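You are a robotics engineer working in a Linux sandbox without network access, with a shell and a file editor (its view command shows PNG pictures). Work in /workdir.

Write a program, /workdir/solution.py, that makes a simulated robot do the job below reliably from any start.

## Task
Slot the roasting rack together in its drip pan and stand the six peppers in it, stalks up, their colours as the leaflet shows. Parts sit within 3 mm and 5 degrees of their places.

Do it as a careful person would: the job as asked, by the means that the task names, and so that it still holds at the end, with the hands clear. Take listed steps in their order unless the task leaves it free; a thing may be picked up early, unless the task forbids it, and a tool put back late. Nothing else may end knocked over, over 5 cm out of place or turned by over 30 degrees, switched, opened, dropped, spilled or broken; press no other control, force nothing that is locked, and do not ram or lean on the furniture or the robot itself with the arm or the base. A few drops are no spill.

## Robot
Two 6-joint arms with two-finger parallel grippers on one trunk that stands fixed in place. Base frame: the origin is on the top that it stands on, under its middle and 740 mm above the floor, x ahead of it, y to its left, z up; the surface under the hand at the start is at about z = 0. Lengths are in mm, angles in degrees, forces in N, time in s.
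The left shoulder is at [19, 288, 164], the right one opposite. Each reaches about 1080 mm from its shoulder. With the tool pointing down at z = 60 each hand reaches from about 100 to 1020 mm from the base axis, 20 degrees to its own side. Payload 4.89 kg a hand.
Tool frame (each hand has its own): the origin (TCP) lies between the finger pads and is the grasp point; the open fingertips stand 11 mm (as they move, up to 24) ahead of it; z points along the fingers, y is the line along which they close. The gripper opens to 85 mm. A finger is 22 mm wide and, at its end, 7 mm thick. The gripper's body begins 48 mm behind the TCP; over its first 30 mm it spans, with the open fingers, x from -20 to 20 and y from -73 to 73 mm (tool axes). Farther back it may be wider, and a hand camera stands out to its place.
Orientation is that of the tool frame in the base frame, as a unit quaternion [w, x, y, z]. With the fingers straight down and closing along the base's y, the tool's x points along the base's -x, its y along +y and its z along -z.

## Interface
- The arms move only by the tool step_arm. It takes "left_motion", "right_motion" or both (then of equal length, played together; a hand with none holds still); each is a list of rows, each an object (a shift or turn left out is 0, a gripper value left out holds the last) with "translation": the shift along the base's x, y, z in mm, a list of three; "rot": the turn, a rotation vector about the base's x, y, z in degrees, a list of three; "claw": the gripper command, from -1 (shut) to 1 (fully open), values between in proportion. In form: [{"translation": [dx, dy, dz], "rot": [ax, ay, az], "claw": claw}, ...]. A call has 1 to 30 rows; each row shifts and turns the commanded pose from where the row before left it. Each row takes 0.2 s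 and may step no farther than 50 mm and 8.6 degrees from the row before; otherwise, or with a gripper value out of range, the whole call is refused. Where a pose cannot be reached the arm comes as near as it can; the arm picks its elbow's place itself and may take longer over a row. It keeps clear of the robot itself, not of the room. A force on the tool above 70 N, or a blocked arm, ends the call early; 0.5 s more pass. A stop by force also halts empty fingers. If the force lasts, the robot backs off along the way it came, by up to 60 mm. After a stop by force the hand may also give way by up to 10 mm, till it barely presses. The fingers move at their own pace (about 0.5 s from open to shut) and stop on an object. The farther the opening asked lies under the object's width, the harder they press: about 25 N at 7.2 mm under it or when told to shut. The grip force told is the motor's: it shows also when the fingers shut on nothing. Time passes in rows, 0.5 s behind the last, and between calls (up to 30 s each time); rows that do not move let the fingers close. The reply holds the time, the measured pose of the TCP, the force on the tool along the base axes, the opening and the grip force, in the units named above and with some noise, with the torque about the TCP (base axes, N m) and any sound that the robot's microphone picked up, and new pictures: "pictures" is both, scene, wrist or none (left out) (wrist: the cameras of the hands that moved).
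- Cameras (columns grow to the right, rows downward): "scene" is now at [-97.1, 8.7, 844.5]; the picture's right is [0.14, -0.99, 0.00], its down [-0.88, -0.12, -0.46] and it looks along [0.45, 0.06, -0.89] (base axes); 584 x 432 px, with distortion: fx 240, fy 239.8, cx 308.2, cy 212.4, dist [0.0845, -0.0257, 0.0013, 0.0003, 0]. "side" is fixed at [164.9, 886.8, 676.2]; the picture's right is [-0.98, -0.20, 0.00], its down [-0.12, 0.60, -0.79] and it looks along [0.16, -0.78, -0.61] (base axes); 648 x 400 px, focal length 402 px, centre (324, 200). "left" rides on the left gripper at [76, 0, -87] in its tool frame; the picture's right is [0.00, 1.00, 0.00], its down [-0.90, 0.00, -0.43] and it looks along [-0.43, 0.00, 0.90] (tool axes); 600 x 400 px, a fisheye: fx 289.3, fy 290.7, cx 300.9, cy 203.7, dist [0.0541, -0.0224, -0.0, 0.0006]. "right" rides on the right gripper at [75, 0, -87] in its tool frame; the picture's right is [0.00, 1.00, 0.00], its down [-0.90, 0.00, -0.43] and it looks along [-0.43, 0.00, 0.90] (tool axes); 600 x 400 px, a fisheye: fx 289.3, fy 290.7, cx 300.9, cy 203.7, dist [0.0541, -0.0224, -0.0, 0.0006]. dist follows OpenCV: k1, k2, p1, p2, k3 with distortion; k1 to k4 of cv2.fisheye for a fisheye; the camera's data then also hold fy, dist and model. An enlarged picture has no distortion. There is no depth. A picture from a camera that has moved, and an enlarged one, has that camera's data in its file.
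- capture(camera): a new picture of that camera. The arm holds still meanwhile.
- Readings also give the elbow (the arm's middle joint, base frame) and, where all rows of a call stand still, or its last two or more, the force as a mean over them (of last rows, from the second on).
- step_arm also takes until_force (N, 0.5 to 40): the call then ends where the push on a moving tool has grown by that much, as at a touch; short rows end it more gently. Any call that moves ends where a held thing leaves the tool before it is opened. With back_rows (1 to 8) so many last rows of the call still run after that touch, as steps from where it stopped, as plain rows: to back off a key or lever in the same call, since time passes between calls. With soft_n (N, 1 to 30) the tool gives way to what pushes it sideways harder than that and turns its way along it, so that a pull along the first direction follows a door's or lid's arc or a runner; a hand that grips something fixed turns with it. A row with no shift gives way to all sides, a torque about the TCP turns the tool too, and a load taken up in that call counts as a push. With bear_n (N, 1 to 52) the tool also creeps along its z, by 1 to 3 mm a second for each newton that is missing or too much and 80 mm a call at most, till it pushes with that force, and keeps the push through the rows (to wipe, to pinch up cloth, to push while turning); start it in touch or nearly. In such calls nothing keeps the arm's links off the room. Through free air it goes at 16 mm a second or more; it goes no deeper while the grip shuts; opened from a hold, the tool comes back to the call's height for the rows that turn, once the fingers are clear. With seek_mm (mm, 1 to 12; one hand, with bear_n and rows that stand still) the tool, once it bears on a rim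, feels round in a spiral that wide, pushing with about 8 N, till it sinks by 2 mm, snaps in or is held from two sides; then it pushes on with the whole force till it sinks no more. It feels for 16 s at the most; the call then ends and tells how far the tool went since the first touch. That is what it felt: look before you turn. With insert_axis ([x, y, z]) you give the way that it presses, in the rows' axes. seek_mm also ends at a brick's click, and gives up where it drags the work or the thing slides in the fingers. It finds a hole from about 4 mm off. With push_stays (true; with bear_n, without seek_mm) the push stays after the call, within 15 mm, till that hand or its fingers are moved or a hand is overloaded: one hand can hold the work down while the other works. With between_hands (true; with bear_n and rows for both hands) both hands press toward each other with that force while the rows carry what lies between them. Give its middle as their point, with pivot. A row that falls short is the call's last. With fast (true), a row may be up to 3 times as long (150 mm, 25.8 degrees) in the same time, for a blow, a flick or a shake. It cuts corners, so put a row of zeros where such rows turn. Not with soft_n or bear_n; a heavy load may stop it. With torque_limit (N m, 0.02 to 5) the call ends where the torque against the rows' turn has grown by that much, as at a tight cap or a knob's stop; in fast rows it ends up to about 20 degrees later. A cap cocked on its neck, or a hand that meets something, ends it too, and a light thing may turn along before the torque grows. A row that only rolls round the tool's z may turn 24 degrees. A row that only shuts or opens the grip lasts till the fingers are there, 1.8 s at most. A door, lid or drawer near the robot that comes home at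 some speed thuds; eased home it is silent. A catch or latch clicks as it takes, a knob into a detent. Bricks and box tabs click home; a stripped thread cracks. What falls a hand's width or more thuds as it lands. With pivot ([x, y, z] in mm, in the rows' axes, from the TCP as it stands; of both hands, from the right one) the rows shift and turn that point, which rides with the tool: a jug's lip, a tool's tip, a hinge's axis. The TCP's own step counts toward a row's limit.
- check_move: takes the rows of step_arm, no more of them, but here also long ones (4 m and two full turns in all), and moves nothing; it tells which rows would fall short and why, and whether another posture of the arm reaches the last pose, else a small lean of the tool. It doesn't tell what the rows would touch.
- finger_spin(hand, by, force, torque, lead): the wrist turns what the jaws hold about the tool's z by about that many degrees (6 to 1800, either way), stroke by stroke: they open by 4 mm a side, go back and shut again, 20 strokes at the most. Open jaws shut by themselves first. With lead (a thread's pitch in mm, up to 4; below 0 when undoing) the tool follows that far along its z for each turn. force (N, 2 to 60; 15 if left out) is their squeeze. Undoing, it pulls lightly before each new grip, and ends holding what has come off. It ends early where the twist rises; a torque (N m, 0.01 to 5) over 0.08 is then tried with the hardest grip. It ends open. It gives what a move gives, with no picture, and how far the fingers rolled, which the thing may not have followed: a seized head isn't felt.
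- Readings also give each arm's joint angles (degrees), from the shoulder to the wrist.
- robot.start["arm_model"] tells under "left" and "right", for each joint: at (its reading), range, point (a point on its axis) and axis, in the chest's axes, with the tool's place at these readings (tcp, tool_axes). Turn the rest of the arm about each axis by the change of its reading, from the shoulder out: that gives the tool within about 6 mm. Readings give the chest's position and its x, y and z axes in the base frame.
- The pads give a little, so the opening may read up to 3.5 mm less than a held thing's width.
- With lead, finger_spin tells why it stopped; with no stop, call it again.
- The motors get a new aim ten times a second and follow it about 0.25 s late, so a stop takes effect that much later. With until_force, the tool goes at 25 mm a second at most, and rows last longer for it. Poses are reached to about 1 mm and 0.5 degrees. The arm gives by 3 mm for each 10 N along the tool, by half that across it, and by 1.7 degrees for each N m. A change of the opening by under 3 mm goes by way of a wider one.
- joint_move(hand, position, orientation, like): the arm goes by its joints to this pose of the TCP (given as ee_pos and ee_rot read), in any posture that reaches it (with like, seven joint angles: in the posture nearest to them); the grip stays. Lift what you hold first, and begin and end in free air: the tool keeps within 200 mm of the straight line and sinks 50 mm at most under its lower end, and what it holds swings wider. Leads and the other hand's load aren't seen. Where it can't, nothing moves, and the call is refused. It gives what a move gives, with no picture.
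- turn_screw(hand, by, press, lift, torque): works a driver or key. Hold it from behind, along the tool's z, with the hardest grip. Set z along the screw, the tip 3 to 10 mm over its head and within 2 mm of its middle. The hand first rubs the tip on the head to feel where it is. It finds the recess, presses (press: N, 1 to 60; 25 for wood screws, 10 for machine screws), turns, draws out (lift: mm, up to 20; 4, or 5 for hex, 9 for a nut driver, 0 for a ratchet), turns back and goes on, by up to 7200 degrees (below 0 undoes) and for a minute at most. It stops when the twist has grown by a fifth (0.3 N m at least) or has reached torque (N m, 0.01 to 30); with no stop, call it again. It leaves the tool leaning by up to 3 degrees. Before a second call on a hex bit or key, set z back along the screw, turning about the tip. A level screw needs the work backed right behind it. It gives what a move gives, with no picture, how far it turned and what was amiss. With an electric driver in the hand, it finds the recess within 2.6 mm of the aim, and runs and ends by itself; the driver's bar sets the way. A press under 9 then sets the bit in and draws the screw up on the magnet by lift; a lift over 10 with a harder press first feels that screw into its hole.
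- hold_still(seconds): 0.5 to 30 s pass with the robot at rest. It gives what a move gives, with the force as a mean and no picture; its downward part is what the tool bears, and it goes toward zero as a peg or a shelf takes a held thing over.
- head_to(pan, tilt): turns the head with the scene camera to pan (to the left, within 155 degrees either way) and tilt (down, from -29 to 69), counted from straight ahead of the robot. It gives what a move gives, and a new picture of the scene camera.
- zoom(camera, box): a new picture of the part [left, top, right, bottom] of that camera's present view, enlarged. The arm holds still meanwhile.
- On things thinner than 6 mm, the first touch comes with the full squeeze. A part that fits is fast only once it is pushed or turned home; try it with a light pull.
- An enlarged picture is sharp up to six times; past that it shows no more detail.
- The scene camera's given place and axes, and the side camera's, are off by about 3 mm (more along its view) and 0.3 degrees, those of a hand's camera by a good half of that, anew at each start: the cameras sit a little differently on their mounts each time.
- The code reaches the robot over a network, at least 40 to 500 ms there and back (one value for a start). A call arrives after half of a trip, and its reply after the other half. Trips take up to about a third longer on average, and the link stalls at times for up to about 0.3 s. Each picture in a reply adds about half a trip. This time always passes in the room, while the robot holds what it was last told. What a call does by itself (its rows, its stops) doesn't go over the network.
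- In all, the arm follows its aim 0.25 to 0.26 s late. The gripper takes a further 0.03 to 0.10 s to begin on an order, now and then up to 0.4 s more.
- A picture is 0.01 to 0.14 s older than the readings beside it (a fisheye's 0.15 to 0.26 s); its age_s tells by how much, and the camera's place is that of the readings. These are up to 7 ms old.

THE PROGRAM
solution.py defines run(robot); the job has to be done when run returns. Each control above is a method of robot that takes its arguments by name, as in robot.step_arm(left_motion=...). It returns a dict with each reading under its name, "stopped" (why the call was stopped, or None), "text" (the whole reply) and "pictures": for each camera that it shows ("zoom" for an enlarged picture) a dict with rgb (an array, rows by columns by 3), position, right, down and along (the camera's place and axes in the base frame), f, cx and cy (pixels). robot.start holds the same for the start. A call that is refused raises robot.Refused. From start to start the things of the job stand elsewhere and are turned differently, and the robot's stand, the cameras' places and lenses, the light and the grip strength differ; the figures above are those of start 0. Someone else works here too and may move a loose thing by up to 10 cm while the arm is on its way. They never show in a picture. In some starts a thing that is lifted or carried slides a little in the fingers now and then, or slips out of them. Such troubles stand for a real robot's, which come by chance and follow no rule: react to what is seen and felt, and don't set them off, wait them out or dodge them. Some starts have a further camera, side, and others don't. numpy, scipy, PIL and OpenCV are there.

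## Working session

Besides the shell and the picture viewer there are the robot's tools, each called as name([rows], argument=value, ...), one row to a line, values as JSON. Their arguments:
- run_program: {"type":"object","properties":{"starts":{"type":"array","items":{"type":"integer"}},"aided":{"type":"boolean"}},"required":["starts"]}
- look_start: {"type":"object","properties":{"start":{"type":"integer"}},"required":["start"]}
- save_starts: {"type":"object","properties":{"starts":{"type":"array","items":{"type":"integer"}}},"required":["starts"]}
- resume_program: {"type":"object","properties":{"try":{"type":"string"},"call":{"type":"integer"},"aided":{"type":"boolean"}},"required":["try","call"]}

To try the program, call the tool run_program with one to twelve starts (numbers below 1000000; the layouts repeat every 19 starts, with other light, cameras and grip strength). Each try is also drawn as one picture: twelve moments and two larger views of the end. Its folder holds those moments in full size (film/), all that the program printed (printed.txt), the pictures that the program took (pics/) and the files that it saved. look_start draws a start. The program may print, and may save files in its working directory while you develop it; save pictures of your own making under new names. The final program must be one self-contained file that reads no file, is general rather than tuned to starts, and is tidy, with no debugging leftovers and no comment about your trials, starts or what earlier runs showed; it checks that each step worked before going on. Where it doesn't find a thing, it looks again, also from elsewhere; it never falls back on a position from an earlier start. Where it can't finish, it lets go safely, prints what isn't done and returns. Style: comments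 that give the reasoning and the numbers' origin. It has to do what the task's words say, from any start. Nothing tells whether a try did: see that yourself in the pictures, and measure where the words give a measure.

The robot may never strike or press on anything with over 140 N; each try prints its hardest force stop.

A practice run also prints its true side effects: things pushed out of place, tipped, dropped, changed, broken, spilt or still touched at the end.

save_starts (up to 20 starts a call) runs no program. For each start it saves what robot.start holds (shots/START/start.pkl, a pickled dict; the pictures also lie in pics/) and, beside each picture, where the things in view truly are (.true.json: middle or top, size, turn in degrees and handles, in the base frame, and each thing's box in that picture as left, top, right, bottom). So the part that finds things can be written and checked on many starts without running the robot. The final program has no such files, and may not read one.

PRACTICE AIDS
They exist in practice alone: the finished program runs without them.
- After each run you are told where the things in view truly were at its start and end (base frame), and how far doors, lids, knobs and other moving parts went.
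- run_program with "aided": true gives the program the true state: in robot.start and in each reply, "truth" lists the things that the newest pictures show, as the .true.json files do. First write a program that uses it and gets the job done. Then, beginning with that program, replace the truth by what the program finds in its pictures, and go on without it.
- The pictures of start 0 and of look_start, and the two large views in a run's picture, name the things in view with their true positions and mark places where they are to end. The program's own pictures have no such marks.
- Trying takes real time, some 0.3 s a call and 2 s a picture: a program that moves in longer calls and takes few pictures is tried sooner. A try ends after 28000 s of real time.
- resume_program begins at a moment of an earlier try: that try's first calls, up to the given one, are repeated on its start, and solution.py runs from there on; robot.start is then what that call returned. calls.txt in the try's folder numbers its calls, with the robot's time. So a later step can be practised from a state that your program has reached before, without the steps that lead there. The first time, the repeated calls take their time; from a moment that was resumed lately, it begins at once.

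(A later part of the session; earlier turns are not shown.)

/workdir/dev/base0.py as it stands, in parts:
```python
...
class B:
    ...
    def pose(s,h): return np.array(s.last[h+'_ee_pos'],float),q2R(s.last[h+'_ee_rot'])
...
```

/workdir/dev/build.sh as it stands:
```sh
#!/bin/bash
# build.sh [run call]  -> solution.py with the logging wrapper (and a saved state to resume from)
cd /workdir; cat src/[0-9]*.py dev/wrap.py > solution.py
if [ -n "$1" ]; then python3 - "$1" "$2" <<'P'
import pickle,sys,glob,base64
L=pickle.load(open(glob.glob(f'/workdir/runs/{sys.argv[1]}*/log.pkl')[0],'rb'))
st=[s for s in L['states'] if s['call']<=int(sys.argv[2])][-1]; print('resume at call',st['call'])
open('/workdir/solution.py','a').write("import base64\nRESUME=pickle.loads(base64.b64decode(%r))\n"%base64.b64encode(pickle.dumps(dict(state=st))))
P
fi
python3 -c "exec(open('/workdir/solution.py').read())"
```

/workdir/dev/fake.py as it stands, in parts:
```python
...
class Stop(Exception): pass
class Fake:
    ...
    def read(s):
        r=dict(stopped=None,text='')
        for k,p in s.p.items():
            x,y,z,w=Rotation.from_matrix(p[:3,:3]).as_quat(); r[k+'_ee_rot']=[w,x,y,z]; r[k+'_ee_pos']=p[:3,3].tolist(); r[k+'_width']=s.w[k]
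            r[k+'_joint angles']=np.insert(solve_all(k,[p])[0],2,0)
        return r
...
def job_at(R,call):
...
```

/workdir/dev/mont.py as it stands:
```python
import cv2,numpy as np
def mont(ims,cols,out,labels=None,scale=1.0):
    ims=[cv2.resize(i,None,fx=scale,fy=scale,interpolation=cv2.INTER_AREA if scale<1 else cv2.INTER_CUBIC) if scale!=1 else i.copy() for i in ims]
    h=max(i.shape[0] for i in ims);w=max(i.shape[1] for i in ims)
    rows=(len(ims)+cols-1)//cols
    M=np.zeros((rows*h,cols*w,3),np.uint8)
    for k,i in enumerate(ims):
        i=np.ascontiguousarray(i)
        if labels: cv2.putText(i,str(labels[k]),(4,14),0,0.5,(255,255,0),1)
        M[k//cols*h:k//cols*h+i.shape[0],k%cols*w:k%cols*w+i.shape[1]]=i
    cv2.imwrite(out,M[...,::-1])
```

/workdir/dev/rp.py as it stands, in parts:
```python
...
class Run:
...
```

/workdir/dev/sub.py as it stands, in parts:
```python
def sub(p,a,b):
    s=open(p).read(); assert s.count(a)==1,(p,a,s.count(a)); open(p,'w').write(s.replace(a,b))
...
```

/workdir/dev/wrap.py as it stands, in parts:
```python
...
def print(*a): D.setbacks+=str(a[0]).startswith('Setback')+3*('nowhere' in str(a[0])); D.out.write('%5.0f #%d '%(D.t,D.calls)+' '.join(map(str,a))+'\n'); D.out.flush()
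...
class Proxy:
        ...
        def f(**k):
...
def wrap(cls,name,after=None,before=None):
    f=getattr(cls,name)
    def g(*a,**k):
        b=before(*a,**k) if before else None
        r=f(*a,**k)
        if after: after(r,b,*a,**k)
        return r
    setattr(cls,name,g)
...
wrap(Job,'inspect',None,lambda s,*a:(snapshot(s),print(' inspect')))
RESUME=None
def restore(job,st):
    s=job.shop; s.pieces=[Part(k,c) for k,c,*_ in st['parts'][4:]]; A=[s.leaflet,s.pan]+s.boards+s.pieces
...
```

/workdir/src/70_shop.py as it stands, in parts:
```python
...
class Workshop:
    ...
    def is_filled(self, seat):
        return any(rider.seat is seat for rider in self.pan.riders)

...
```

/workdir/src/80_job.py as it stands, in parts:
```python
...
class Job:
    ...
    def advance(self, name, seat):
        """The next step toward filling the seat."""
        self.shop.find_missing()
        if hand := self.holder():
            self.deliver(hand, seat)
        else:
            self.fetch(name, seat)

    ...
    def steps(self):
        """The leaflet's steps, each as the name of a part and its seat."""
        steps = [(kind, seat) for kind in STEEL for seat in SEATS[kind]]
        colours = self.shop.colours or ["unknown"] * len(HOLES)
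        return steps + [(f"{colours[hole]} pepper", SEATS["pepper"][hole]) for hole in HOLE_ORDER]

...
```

```bash
cd /workdir; cat src/80_job.py; cat dev/fake.py dev/t_plan.py dev/ev.py dev/sub.py dev/sum.sh
```

```text
# --------------------------------------------------------------------------------------------
# The job
# --------------------------------------------------------------------------------------------

# The middle holes are filled first: the outer ones leave the hand more room beside a neighbour.
HOLE_ORDER = (1, 4, 0, 2, 3, 5)
# Aims beside the seat, in the part's own axes. The plate's slots have only 1 mm of play to each side.
DITHER = ((0, 0), (0, 0), (1.5, 0), (-1.5, 0), (0, 1.5), (0, -1.5))
# A pepper let go this high above its seat still has play in the hole, and rights itself as it drops.
PEPPER_DROP = 7.0


class Job:
    def __init__(self, robot):
        self.shop = Workshop(robot)
        self.troubles = 0  # since the last grasp
        self.inspected = False

    def holder(self):
        return next((hand for hand in self.shop.hands if hand.part), None)

    # ---- Getting hold of a part

    def take(self, hand, part, pose, grasp):
        """Grips the part, lying or held out by the other hand, after a last look from close by."""
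        shop = self.shop
        hand.travel(backed(pose @ grasp.pose, APPROACH), shop.obstacles(), grasp.opening)
        if hand.other.part:
            shop.measure(hand.other, shop.both_views(hand, part.middle()))
        else:
            hand.rest()
            pictures = [shop.photograph(hand), shop.photograph(hand, part.middle())]
            fit = fit_loosely(part, pose, pictures, shop.boxes(part), RESTING)
            if fit.good:
                part.pose = fit.pose
            elif part.last_seen is None or not part.within(part.last_seen, 4.0, 4.0):
                part.lose()  # unless a search has only just confirmed this place
                raise Setback(f"the {part.name} is not where it was")
        tool = part.nearest(part.pose, pose) @ grasp.pose
        way = [hand.pose, backed(tool, APPROACH), tool]
        if hand.reaches(way, shop.boxes(part), grasp.opening, other=hand.other.joints) < -2:
            raise Setback(f"the {part.name} has shifted too far for this grasp")
        if hand.creep(backed, tool, np.array([APPROACH, 24, 8, 0]) + 6 * grasp.by_touch):
            self.miss(hand, part, "touched something short of")
        if grasp.by_touch and hand.feel(backed(hand.aim, -10.0), 4.0, 1.0):
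            hand.go(backed(hand.aim, 0.8 + fingertip(grasp.width) - fingertip(grasp.opening)))
        hand.set_opening(SQUEEZE[part.kind])
        if not SQUEEZE[part.kind] + 1.5 < hand.opening < grasp.width + 4:
            hand.set_opening(grasp.opening)
            self.miss(hand, part, "did not close on")
        hand.part, hand.grip, self.troubles = part, grasp.pose, 0
        part.pose = hand.pose @ inverse(hand.grip)

    @staticmethod
    def miss(hand, part, how):
        if not hand.other.part:
            part.lose()
        raise Setback(f"the {hand.side} hand {how} the {part.name}")

    def fetch(self, name, seat):
        """Picks up the easiest part of this name; but first one that lies in the pan, being in the way."""
        shop = self.shop
        parts = [part for part in shop.lying() if part.name == name]
        parts = [part for part in parts if box_distance(part.middle() * [1, 1, 0], shop.pan.boxes()) < 10] or parts
        for part in parts:
            if part.within(shop.pan.pose @ seat, 10.0, 20.0) and self.accept(part, seat, shop.look_at_rack()):
                return
        for plan in (Planner.direct, Planner.indirect):
            picks = [(pick, part) for part in parts if (pick := plan(Planner(shop, part, seat), part.pose))]
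            if picks:
                (_, hand, pose, grasp), part = min(picks, key=lambda option: option[0].cost)
                shop.park(hand.other)
                self.take(hand, part, pose, grasp)
                hand.go(raised(hand.aim, LIFT), 10.0)
                return
        for part in parts:
            part.lose()
        raise Setback(f"no {name} lies within reach")

    def hand_over(self, giver, planner, pose, grasp):
        shop, part = self.shop, giver.part
        shop.park(giver.other)
        giver.travel(pose @ giver.grip, shop.obstacles(part))
        shop.observe(giver, giver.aim)  # with no view of its own, the taker's last look has to do
        shop.measure(giver, shop.both_views(giver, part.middle()))
        if not (side_by_side(giver.grip, grasp.pose) and planner.can_meet(giver, giver.grip, grasp, part.pose, 0.0)):
            raise Setback(f"the {part.name} has slid too far for this hand-over")
        self.take(giver.other, part, part.pose, grasp)
        giver.let_go()

    def lay_down(self, hand, pose):
        shop, part = self.shop, hand.part
        shop.park(hand.other)
        place, obstacles = pose @ hand.grip, shop.obstacles(part)
        hand.travel(hand.hover(raised(place, LIFT), obstacles), obstacles)
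        shop.observe(hand, hand.aim, [place])
        with contextlib.suppress(Setback):  # unmeasured, it still goes down by touch
            shop.measure(hand, shop.both_views(hand, part.middle()))
        exact = part.nearest(pose) @ hand.grip
        if hand.reaches([raised(exact, LIFT), exact], shop.boxes(part), hand.loose, other=hand.other.joints) > -2:
            place = exact
        if not hand.creep(raised, place, (LIFT, 35, 28, 22)):
            hand.feel(raised(hand.aim, -24.0), 4.0, 1.5)
        hand.let_go()
        part.pose = pose

    # ---- Seating it

    def deliver(self, hand, seat):
        """Seats the part if this grip allows it, or else brings about a better grip."""
        planner = Planner(self.shop, hand.part, seat)
        if self.troubles < 4:
            if placing := planner.placing(hand, hand.grip, hand.loose):
                return self.insert(hand, seat, placing[1])
            if meeting := planner.hand_over(hand, hand.grip, False) or planner.hand_over(hand, hand.grip, True):
                return self.hand_over(hand, planner, *meeting)
        place = planner.better_place(hand, hand.grip, hand.loose)
        return self.put_down(hand) if place is None else self.lay_down(hand, place)

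    def put_down(self, hand):
        """Lays the part where such a part lay before or, failing that, anywhere on the boards."""
        part, planner = hand.part, Planner(self.shop, hand.part)
        for pose in itertools.chain(planner.free_places(hand, hand.grip, hand.loose), planner.any_places(hand)):
            with contextlib.suppress(NoWay):
                self.lay_down(hand, pose)
                part.lose()  # it may have fallen over
                return
        raise Setback(f"there is no place to put the {part.name} down")

    def insert(self, hand, seat, wanted):
        """Holds the part over its seat, measures it against the pan, and feels it down."""
        shop, part = self.shop, hand.part
        place, low = wanted @ hand.grip, ENTRY[part.kind] + HOVER
        shop.park(hand.other)
        hand.travel(hand.hover(raised(place, low), shop.obstacles(part)), shop.obstacles(part))
        if not shop.observe(hand, raised(place, low), [place, backed(place, APPROACH)]):
            raise Setback(f"the {hand.other.side} hand finds no view of the {part.name}")
        if self.height(part, seat) > low + 15:
            hand.go(raised(self.take_aim(hand, seat), low), 7.0)
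        for aside in DITHER:
            if self.lower(hand, seat, self.take_aim(hand, seat, aside)):
                break
            self.lift_clear(hand, wanted)
        else:
            raise Setback(f"the {part.name} does not go in")
        hand.let_go()
        if not self.accept(part, seat, shop.follow_pan(shop.both_views(hand, part.middle()))):
            part.lose()
            raise Setback(f"the {part.name} is not seen to sit in its place")

    def take_aim(self, hand, seat, aside=(0, 0)):
        """Measures the part against the pan; returns the tool's pose with the part in its seat."""
        shop, part = self.shop, hand.part
        between = (part.middle() + part.middle(shop.pan.pose @ seat)) / 2
        shop.measure(hand, shop.follow_pan(shop.both_views(hand, between)))
        wanted = part.nearest(shop.pan.pose @ seat)
        self.lift_clear(hand, wanted)
        place = wanted @ shift(*aside) @ hand.grip
        way = [raised(place, ENTRY[part.kind] + HOVER), place, backed(place, APPROACH)]
        if hand.reaches(way, shop.boxes(part), hand.loose, other=hand.other.joints) < -2:
            raise Setback(f"the {part.name} has slid too far to be seated from here")
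        return place

    @staticmethod
    def lift_clear(hand, wanted):
        """Raises the part till no corner of it hangs down into the rack."""
        lacking = ENTRY[hand.part.kind] + 8 + hand.part.lowest(wanted) - hand.part.lowest()
        if lacking > 2:
            hand.go(raised(hand.aim, lacking), 4.0)

    def height(self, part, seat):
        return (part.middle() - part.middle(self.shop.pan.pose @ seat))[2]

    def lower(self, hand, seat, place):
        """Feels the part down into its seat; returns whether it is then far enough in to be let go.

        A sheet let go early jams, so it is taken right home: gently, then harder past a lead-in."""
        shop, part = self.shop, hand.part
        heights = ENTRY[part.kind] + np.array([20, 15, 10, 6, 3])
        if part.colour:
            hand.creep(raised, place, [*heights[::2], *PEPPER_DROP + np.array([22, 12, 6, 3, 0])])
            return self.height(part, seat) < 2 * PEPPER_DROP
        if hand.creep(raised, place, heights):
            return False
        for force in (4.0, 4.0, 7.0):
            hand.feel(raised(hand.aim, -2.5 - self.height(part, seat)), force, 1.2)
            shop.measure(hand, shop.follow_pan(shop.both_views(hand, part.middle())))
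            if part.within(shop.pan.pose @ seat, 2.0, 2.5):
                return True
            height = self.height(part, seat)
            if height > ENTRY[part.kind] - 2 and not part.within(raised(shop.pan.pose @ seat, height), 1.0, 3.0):
                break  # it stands on the rim
        return False

    def accept(self, part, seat, pictures):
        """Counts the part as seated if the pictures show it so."""
        pan = self.shop.pan
        if self.shop.sits(part, seat, pictures):
            part.seat, part.pose = seat, pan.pose @ seat
            pan.riders.append(part)
        return part.seat is seat

    # ---- The whole

    def recover(self):
        """After a setback: owns up to what has been dropped, and takes the hands out of the work."""
        for hand in self.shop.hands:
            if hand.part and not hand.feels_part():
                part, hand.part = hand.part, None
                if hand.other.part is not part:
                    part.lose()
        for hand in sorted(self.shop.hands, key=lambda hand: -hand.pose[2, 3]):
            with contextlib.suppress(Setback):  # one that is blocked must not keep the other there
                hand.rise(self.shop.boxes(hand.part))

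    def persist(self, action, is_done, tries):
        """Repeats an action till its aim is met, recovering from setbacks; returns whether it is."""
        upset, self.shop.setbacks = False, 0
        for _ in range(tries):
            if is_done() and not upset:
                break
            try:
                if upset:
                    self.recover()
                upset = False
                if not is_done():
                    action()
            except Setback as trouble:
                print(f"Setback: {trouble}.")
                upset, self.troubles = True, self.troubles + 1
                self.shop.setbacks += 1
        return is_done()

    def advance(self, name, seat):
        """The next step toward filling the seat."""
        self.shop.find_missing()
        if hand := self.holder():
            self.deliver(hand, seat)
        else:
            self.fetch(name, seat)

    def inspect(self):
        """Looks the rack over. A pepper that has been disturbed since is due to be set again."""
        shop = self.shop
        shop.find_missing()
        pictures = shop.look_at_rack()
        for part in [rider for rider in shop.pan.riders if not shop.sits(rider, rider.seat, pictures)]:
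            if part.colour:
                shop.pan.riders.remove(part)
                part.seat = None
                part.lose()
            else:
                print(f"A last look does not confirm that one {part.name} still sits in its place.")
        self.inspected = True

    def steps(self):
        """The leaflet's steps, each as the name of a part and its seat."""
        steps = [(kind, seat) for kind in STEEL for seat in SEATS[kind]]
        colours = self.shop.colours or ["unknown"] * len(HOLES)
        return steps + [(f"{colours[hole]} pepper", SEATS["pepper"][hole]) for hole in HOLE_ORDER]

    def build(self):
        """Goes through the steps that are not done; steel that is missing ends it, as all rests on it."""
        shop = self.shop
        for name, seat in self.steps():
            if not shop.is_filled(seat) and any(part.name == name and part.seat is None for part in shop.pieces):
                self.persist(functools.partial(self.advance, name, seat), functools.partial(shop.is_filled, seat), 20)
                self.persist(lambda: self.put_down(self.holder()), lambda: not self.holder(), 3)
            if name in STEEL and not shop.is_filled(seat):
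                return


def run(robot):
    job = Job(robot)
    shop = job.shop
    if job.persist(shop.survey, lambda: bool(shop.homes), 4):
        for _ in range(3):
            job.build()
            job.inspected = False
            job.persist(job.inspect, lambda: job.inspected, 3)
            if all(part.seat is not None for part in shop.pieces):
                break
    for hand in shop.hands:
        job.persist(functools.partial(shop.park, hand), lambda hand=hand: shop.is_parked(hand), 3)
    left = [name for name, seat in job.steps() if not shop.is_filled(seat)]
    print("Not in place: " + ", ".join(left) + "." if left else "The rack is built and the peppers stand in it.")
# a perfect robot without cameras, started from a logged state
exec(open('/workdir/dev/rp.py').read().split("if __name__")[0])
class Stop(Exception): pass
class Fake:
    class Refused(Exception): pass
    def __init__(s,aims,widths=(85,85)):
        s.p=dict(zip(('left','right'),aims)); s.w=dict(zip(('left','right'),widths)); s.trace=[]; s.start=s.read(); s.start['pictures']={}
    def read(s):
        r=dict(stopped=None,text='')
        for k,p in s.p.items():
            x,y,z,w=Rotation.from_matrix(p[:3,:3]).as_quat(); r[k+'_ee_rot']=[w,x,y,z]; r[k+'_ee_pos']=p[:3,3].tolist(); r[k+'_width']=s.w[k]
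            r[k+'_joint angles']=np.insert(solve_all(k,[p])[0],2,0)
        return r
    def step_arm(s,**k):
        side='left' if 'left_motion' in k else 'right'
        for row in k[side+'_motion']:
            s.p[side]=moved(s.p[side],row['translation'],row['rot']); s.trace.append((side,dict(s.p)))
        return s.read()
    def check_move(s,**k): return s.read()
    def capture(s,**k): raise Stop
    zoom=capture
def job_at(R,call):
    st=[s for s in R.L['states'] if s['call']<=call][-1]
    P=st['parts']; w=[85 if h[1] is None else 31.5 if P[h[1]][1] else 4 for h in st['hands']]
    F=Fake([h[3] for h in st['hands']],w); job=Job(F); s=job.shop
    s.pieces=[Part(k,c) for k,c,*_ in P[4:]]; A=[s.leaflet,s.pan]+s.boards+s.pieces
    for p,(k,c,pose,last,seat) in zip(A,P):
        p.pose,p.last_seen=pose,last
        if seat is not None: p.seat=SEATS[k][seat]; s.pan.riders.append(p)
    s.colours,s.homes=st['colours'],st['homes']
    for h,(m,i,g,aim) in zip(s.hands,st['hands']): h.mount,h.part,h.grip,h.aim=m,None if i is None else A[i],g,aim
    return job,F
def pairs(P,n=3):
    a,b=[skeleton(k,solve_all(k,[P[k]]))[1][0] for k in('left','right')]
    d=segment_distance(a[:,None],b[None])-LINK_RADII[:,None]-LINK_RADII
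    return ' '.join('%s-%s %.0f'%(LINKS[i],LINKS[j],d[i,j]) for i,j in zip(*np.unravel_index(np.argsort(d.ravel())[:n],d.shape)))
exec(open('/workdir/dev/vis.py').read())
class FR:
    def __init__(s,k): s.start=pickle.load(open(f'/workdir/shots/{k}/start.pkl','rb'))
def world(k):
    T={(t['name'],tuple(t['centre'])):t for f in glob.glob(f'/workdir/shots/{k}/pics/*.true.json') for t in json.load(open(f))['things']}
    P=true_parts(dict(truth=T.values())); of=lambda k:[p for p in P if p.kind==k]
    if not of('pepper board'): P.append(mk('pepper board',max(of('end'),key=lambda p:p.pose[1,3]).pose@shift(0,-115,-10)@turn(z=-90)))
    if not of('rack board'): P.append(mk('rack board',min(of('rail'),key=lambda p:p.pose[0,3]).pose@shift(0,100,-10)))
    r=FR(k); H=[Hand(r,s) for s in('left','right')]; H[0].other,H[1].other=H[1],H[0]
    for h in H: h.joints=PARKED
    for p in P: p.home=p.pose
    return P,H
if __name__=='__main__' and sys.argv[0].endswith('t_plan.py'):
  for k in map(int,sys.argv[2:]):
    P,H=world(k); pan=[p for p in P if p.kind=='pan'][0]; o=[]; done=[]; sg=int(sys.argv[1])
    steps=[('end',None,shift(x,0,5)@turn(z=90)) for x in(-95,95)]+[('rail',None,shift(0,sg*y,33)) for y in(54,-54)]+[('plate',None,shift(0,0,65))]
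    C='green yellow red red yellow green'.split(); steps+=[('pepper',C[i],shift(*HOLES[i],68-PEPPER_SEAT)) for i in(1,4,0,2,3,5)]
    for kind,col,seat in steps:
        t=time.time(); opts=[]; seat=pan.pose@seat; cand=[p for p in P if p.kind==kind and p.colour==col and p not in done]
        PL={p:Planner(H,p,seat,[b for q in P if q is not p for b in q.boxes()],[q.home for q in P if q.kind==kind]) for p in cand}
        opts=[(pk,p) for p in cand for pk in [PL[p].direct(p.pose)] if pk]; ind=not opts
        opts=opts or [(pk,p) for p in cand for pk in [PL[p].indirect(p.pose)] if pk]
        if not opts: o.append('NONE'); p=cand[0]
        else:
            pk,p=min(opts,key=lambda a:a[0].cost); G=pk.grasp.pose
            s='%s%d'%(pk.hand.side[0],pk.cost)+('(%d,%d)'%(apply(G,[0,0,14])[0],np.degrees(np.arcsin(G[0,2]))) if kind=='rail' else '')
            if ind and kind=='pepper': b=PL[p].better_place(pk.hand,G,39); s+='>%s/%d'%((p.middle(b)-p.middle())[:2].round(),np.degrees(np.arccos(b[:3,2]@p.pose[:3,2])))
            elif ind:
                m=PL[p].hand_over(pk.hand,G,False); s+='>'+('%s@%s'%(int(apply(m[1].pose,[0,0,14])[0]),p.middle(m[0]).round()) if m else 'back')
            o.append(s+('[%.0fs]'%(time.time()-t) if time.time()-t>2 else ''))
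        p.pose=seat; done.append(p)
    print(k,*o,flush=True)
# re-runs logged in-hand measurements and seat checks against the truth
exec(open('/workdir/dev/rp.py').read().split("if __name__")[0])
import types,multiprocessing as mp
NAMES={'pan':'drip pan','end':'rack end','rail':'rack rail','plate':'holed plate'}
CEN=dict(end=(0,0,41),rail=(0,0,16),plate=(0,0,14),pepper=(0,0,47.5),pan=(0,0,12.5))
def terr(part,pose,truth):
    c=apply(pose,CEN[part.kind]); T=[t for t in truth if t['name']==NAMES.get(part.kind,part.name)]
    if not T: return np.zeros(3),lean(pose),-1
    t=min(T,key=lambda t:np.linalg.norm(t['centre']-c)); return c-t['centre'],lean(pose),t['tilt']
def one(a):
    r,n=a; R=Run(r); f,part,pics=R.setup(n); truth=[t for p in pics for t in p.truth]
    if f['by'].startswith('measure'):
        hand=types.SimpleNamespace(part=part,pose=pics[0].stated@inverse(CAMERA_IN_TOOL)); hand.grip=inverse(f['guess'])@hand.pose
        S=types.SimpleNamespace(boxes=lambda *a:f['boxes']); L=[]; F0=Fit.__init__
        def F1(s,*a): F0(s,*a); L.append(s)
        Fit.__init__=F1
        try: Workshop.measure(S,hand,pics); F=[x for x in L if x.pose is part.pose][0]; ok=1
        except Setback: F=max(L,key=lambda x:x.support); ok=0
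        Fit.__init__=F0; k=len(L); alt=max([x.support for x in L if apart(x.pose,part.nearest(F.pose,x.pose))[1]>8],default=0)
    else: F=Fit(part,f['guess'],f['free'],pics,f['boxes']); ok=F.good; k=1; alt=0
    e,l,t=terr(part,F.pose,truth)
    return r,n,f['by'].split('<')[0],part.name,ok,k,f['support'],F.support,F.seen,alt,e,l,t
def jobs(pat,by,kinds):
    J=[]
    for d in sorted(glob.glob('/workdir/runs/'+pat)):
        r=os.path.basename(d); L=Run(r).L['fits']
        J+=[(r,n) for n,f in enumerate(L) if f['kind'] in kinds and by in f['by'] and not(by=='measure<' and L[n-1]['by']==f['by'] and L[n-1]['call']==f['call']) and f['pics']]
    return J
if __name__=='__main__':
    res=mp.Pool(2).map(one,jobs(sys.argv[1],sys.argv[2],sys.argv[3].split(',')))
    for r,n,by,name,ok,k,s0,s,seen,alt,e,l,t in res:
        if len(sys.argv)>4 or not ok or s<.55 or np.linalg.norm(e)>2.8 or abs(l-t)>2.2: print(r,n,name,'ok' if ok else 'FAIL',k,'s%.2f->%.2f n%d alt%.2f'%(s0,s,seen,alt),e.round(1),'lean %.1f/%d'%(l,t))
    for name in sorted({x[3] for x in res}):
        X=[x for x in res if x[3]==name]; S=[x[7] for x in X]; E=np.array([x[10] for x in X])
        print(name,len(X),'support min %.2f med %.2f'%(min(S),np.median(S)),'err mean',E.mean(0),'sd',E.std(0),'lean rms %.2f'%np.sqrt(np.mean([(x[11]-x[12])**2 for x in X])))
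def sub(p,a,b):
    s=open(p).read(); assert s.count(a)==1,(p,a,s.count(a)); open(p,'w').write(s.replace(a,b))
G,K,H,T,SH,V,SE,P,S,J,W=['/workdir/src/%s.py'%n for n in '10_geom 20_kin 30_hand 40_parts 45_shapes 50_vision 55_search 60_plan 70_shop 80_job'.split()]+['/workdir/dev/wrap.py']
#!/bin/bash
# summary of a batch
for d in /workdir/runs/$1_start*; do echo "== $(basename $d) $(tail -1 $d/log.txt)"; grep "Setback\|FINAL\|CRASH\|Error\|SOUND\|STOP\|CHECK\|Not in\|last look\|nowhere" $d/log.txt | sed -E 's/end\[[^]]*\]\/0 |rail\[[^]]*\]\/0 |hole\[[^]]*\]\/0 //g; s/  +/ /g' | cut -c1-${2:-170}; done
```

```bash
cd /workdir; cat dev/rp.py | head -60; ls runs | tail -30; cat > dev/smoke.py <<'E'
# every logged state of some runs, played on the fake robot up to its first picture
exec(open('/workdir/dev/fake.py').read())
import multiprocessing as mp,traceback,time
def one(r):
    R=Run(r); out=[]
    for st in R.L['states']:
        job,F=job_at(R,st['call']); s=job.shop
        todo=[(n,seat) for n,seat in job.steps() if not s.is_filled(seat)]
        if not todo or any(p.pose is None for p in s.pieces+[s.pan]): continue
        name,seat=todo[0]; t=time.process_time(); what=[]
        for m in('take','insert','hand_over','lay_down','put_down'):
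            def w(*a,f=getattr(job,m),m=m): what.append(m+':'+a[0].side[0]); return f(*a)
            setattr(job,m,w)
        s.photograph=lambda *a:(_ for _ in()).throw(Stop())
        try: job.advance(name,seat); res='ret'
        except Stop: res=''
        except Setback as e: res='SETBACK '+str(e)
        except Exception: res=traceback.format_exc()
        t=time.process_time()-t
        out.append('%d %s %s %s%s'%(st['call'],name.split()[-1][:4],'+'.join(what),res,'[%.0fs]'%t if t>3 else ''))
    return r,out
if __name__=='__main__':
    for r,out in mp.Pool(2).imap(one,[os.path.basename(d) for p in sys.argv[1:] for d in sorted(glob.glob('/workdir/runs/'+p))]): print(r,' | '.join(out),flush=True)
E
time python3 dev/smoke.py '019_start109' '019_start113'
```

```text
# replay of logged pictures and fits
import pickle,glob,time,sys,json,os
from PIL import Image
sys.path.insert(0,'/workdir/dev')
from mont import mont
for f in sorted(glob.glob('/workdir/src/[0-9]*.py')): exec(compile(open(f).read(),f,'exec'))
np.set_printoptions(precision=2,suppress=True,linewidth=200)
class Run:
    def __init__(s,r):
        s.dir=glob.glob(f'/workdir/runs/{r}')[0]; s.L=pickle.load(open(s.dir+'/log.pkl','rb'))
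        fs=sorted((f for f in glob.glob(s.dir+'/pics/*.json') if not f.endswith('.true.json')),key=lambda f:int(os.path.basename(f).split('_')[0]))
        s.files=[f for f in fs if not os.path.basename(f).startswith('000_')]
    def pic(s,i,pose=None,slack=None):
        l=s.L['pics'][i]; off=s.L.get('off',0)
        f=s.files[i+off]; assert l['cam'] in os.path.basename(f),(f,l['cam'],l['call'])
        d=json.load(open(f)); d['rgb']=np.array(Image.open(f[:-4]+'png').convert('RGB'))
        p=Picture(d,l['balls'].astype(float),l['mount']); p.id=i; p.truth=l['truth']; p.file=f
        if pose is not None: p.pose,p.slack=pose,slack
        return p
    def setup(s,n):
        f=s.L['fits'][n]; part=Part(f['kind'],f['colour']); part.pose=f['guess']
        for k,c,seat in f['riders']:
            q=Part(k,c); q.seat=seat; part.riders.append(q)
        part.move_to(f['guess'])
        return f,part,[s.pic(*a) for a in f['pics']]
    def refit(s,n):
        f,part,pics=s.setup(n); return Fit(part,f['guess'],f['free'],pics,f['boxes'])
def draw(pic,part,pose,boxes=(),scale=1.0,gamma=0.8,crop=True):
    im=np.clip(255*(pic.rgb/255)**gamma,0,255).astype(np.uint8); im=cv2.resize(im,None,fx=scale,fy=scale,interpolation=cv2.INTER_CUBIC)
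    p,d,o,t,_=visible_contour(pic,part,pose,boxes)
    if not len(p): return im
    lev,places,w,pix,t=find_edges(pic,part,pose,boxes,2.5)
    m=(w*np.exp(-.5*(places/np.hypot(.5,.6*pix)[:,None])**2)).max(1)/np.where(t,1,.7)
    uv=(pic.project(p)+.5)*scale-.5
    for (u,v),tt,mm in zip(uv,t,m): cv2.circle(im,(int(u*16),int(v*16)),18 if tt else 12,(0,255,0) if mm>.45 else (255,0,0) if tt else (255,0,255),-1,cv2.LINE_AA,4)
    if crop:
        a=np.maximum(uv.min(0)-25,0).astype(int); b=(uv.max(0)+25).astype(int); im=im[a[1]:b[1],a[0]:b[0]]
    return im
def row(ims,h=None):
    h=h or max(i.shape[0] for i in ims)
    return np.hstack([cv2.resize(i,(int(i.shape[1]*h/i.shape[0]),h),interpolation=cv2.INTER_AREA if i.shape[0]>h else cv2.INTER_CUBIC) for i in ims])
def stack(rows):
    w=max(r.shape[1] for r in rows); return np.vstack([np.pad(r,((0,0),(0,w-r.shape[1]),(0,0))) for r in rows])
def save(im,name='/tmp/o.png'): Image.fromarray(im).save(name)
def showfits(R,ns,h=420,redo=False):
    rows=[]
    for n in ns:
        f,part,pics=R.setup(n); pose=f['pose']; sup=f['support']
        if redo: F=Fit(part,f['guess'],f['free'],pics,f['boxes']); pose=F.pose; sup=F.support
        print(n,f['by'],part.name,'s%.2f -> %.2f'%(f['support'],sup),f['seen'])
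        rows.append(row([draw(p,part,pose,f['boxes'],2.0) for p in pics],h))
    save(stack(rows))
if __name__=='__main__':
    showfits(Run(sys.argv[1]),[int(a) for a in sys.argv[2:]],redo=True)
014_start20
014_start25
014_start26
014_start28
014_start31
014_start36
014_start43
015_start0
016_start0
016_start2
017_start0
017_start12
017_start2
017_start9
018_start3
018_start4
018_start5
018_start6
019_start102
019_start103
019_start105
019_start106
019_start107
019_start108
019_start109
019_start110
019_start111
019_start112
019_start113
019_start115
019_start109 73 end take:l  | 85 end insert:l  | 158 end take:l  | 171 end insert:l  | 198 rail take:r [6s] | 206 rail take:r [4s] | 217 rail insert:r [14s] | 240 rail take:l [10s] | 253 rail hand_over:l [10s] | 277 rail insert:r  | 290 rail insert:r  | 337 plat take:l  | 351 plat insert:l [4s] | 374 pepp take:l [5s] | 387 pepp insert:l [5s] | 398 pepp lay_down:l [4s] | 417 pepp take:l [4s] | 430 pepp insert:l [5s] | 442 pepp lay_down:l [4s] | 461 pepp take:l [4s] | 474 pepp insert:l [4s] | 485 pepp lay_down:l [4s] | 504 pepp take:l [4s] | 517 pepp insert:l [4s] | 526 pepp insert:l [6s] | 540 pepp lay_down:l [4s] | 559 pepp take:l [4s] | 587 pepp take:l [4s] | 600 pepp insert:l [5s] | 623 pepp take:l [4s] | 636 pepp insert:l  | 660 pepp take:l [19s] | 674 pepp insert:l  | 697 pepp take:l [4s] | 710 pepp lay_down:r [5s] | 727 pepp take:l  | 740 pepp insert:l [3s] | 763 pepp take:l [5s] | 777 pepp insert:l [3s] | 800 pepp take:l [4s]
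019_start113 74 end take:l  | 86 end insert:l [5s] | 109 end take:l  | 123 end insert:l  | 147 rail take:r [6s] | 155 rail take:r [5s] | 166 rail insert:r [3s] | 190 rail take:l [12s] | 203 rail hand_over:l [6s] | 245 rail hand_over:r [4s] | 249 rail hand_over:r  | 253 rail hand_over:r  | 257 rail hand_over:r  | 261 rail hand_over:r  | 309 rail hand_over:l  | 319 rail hand_over:l  | 335 rail hand_over:l [3s] | 349 rail hand_over:l  | 372 rail insert:r  | 393 rail take:r 
real	3m11.861s
user	4m11.108s
sys	0m2.113s
```

```bash
cd /workdir; python3 - <<'E'
exec(open('dev/sub.py').read())
sub(W,"RESUME=None\n","""DROPS=(4.0,7.0,12.0)
def _drop(s,h,seat,wanted):
    global PEPPER_DROP
    if h.part.colour and DROPS:
        PEPPER_DROP=DROPS[int(abs(h.pose[0,3])*1000)%len(DROPS)]; print('   DROP',PEPPER_DROP,'hole',seat[:2,3])
wrap(Job,'insert',None,_drop)
RESUME=None
""")
E
dev/build.sh; rm -rf /tmp/src_020; cp -r src /tmp/src_020
```

```text
(no output)
```

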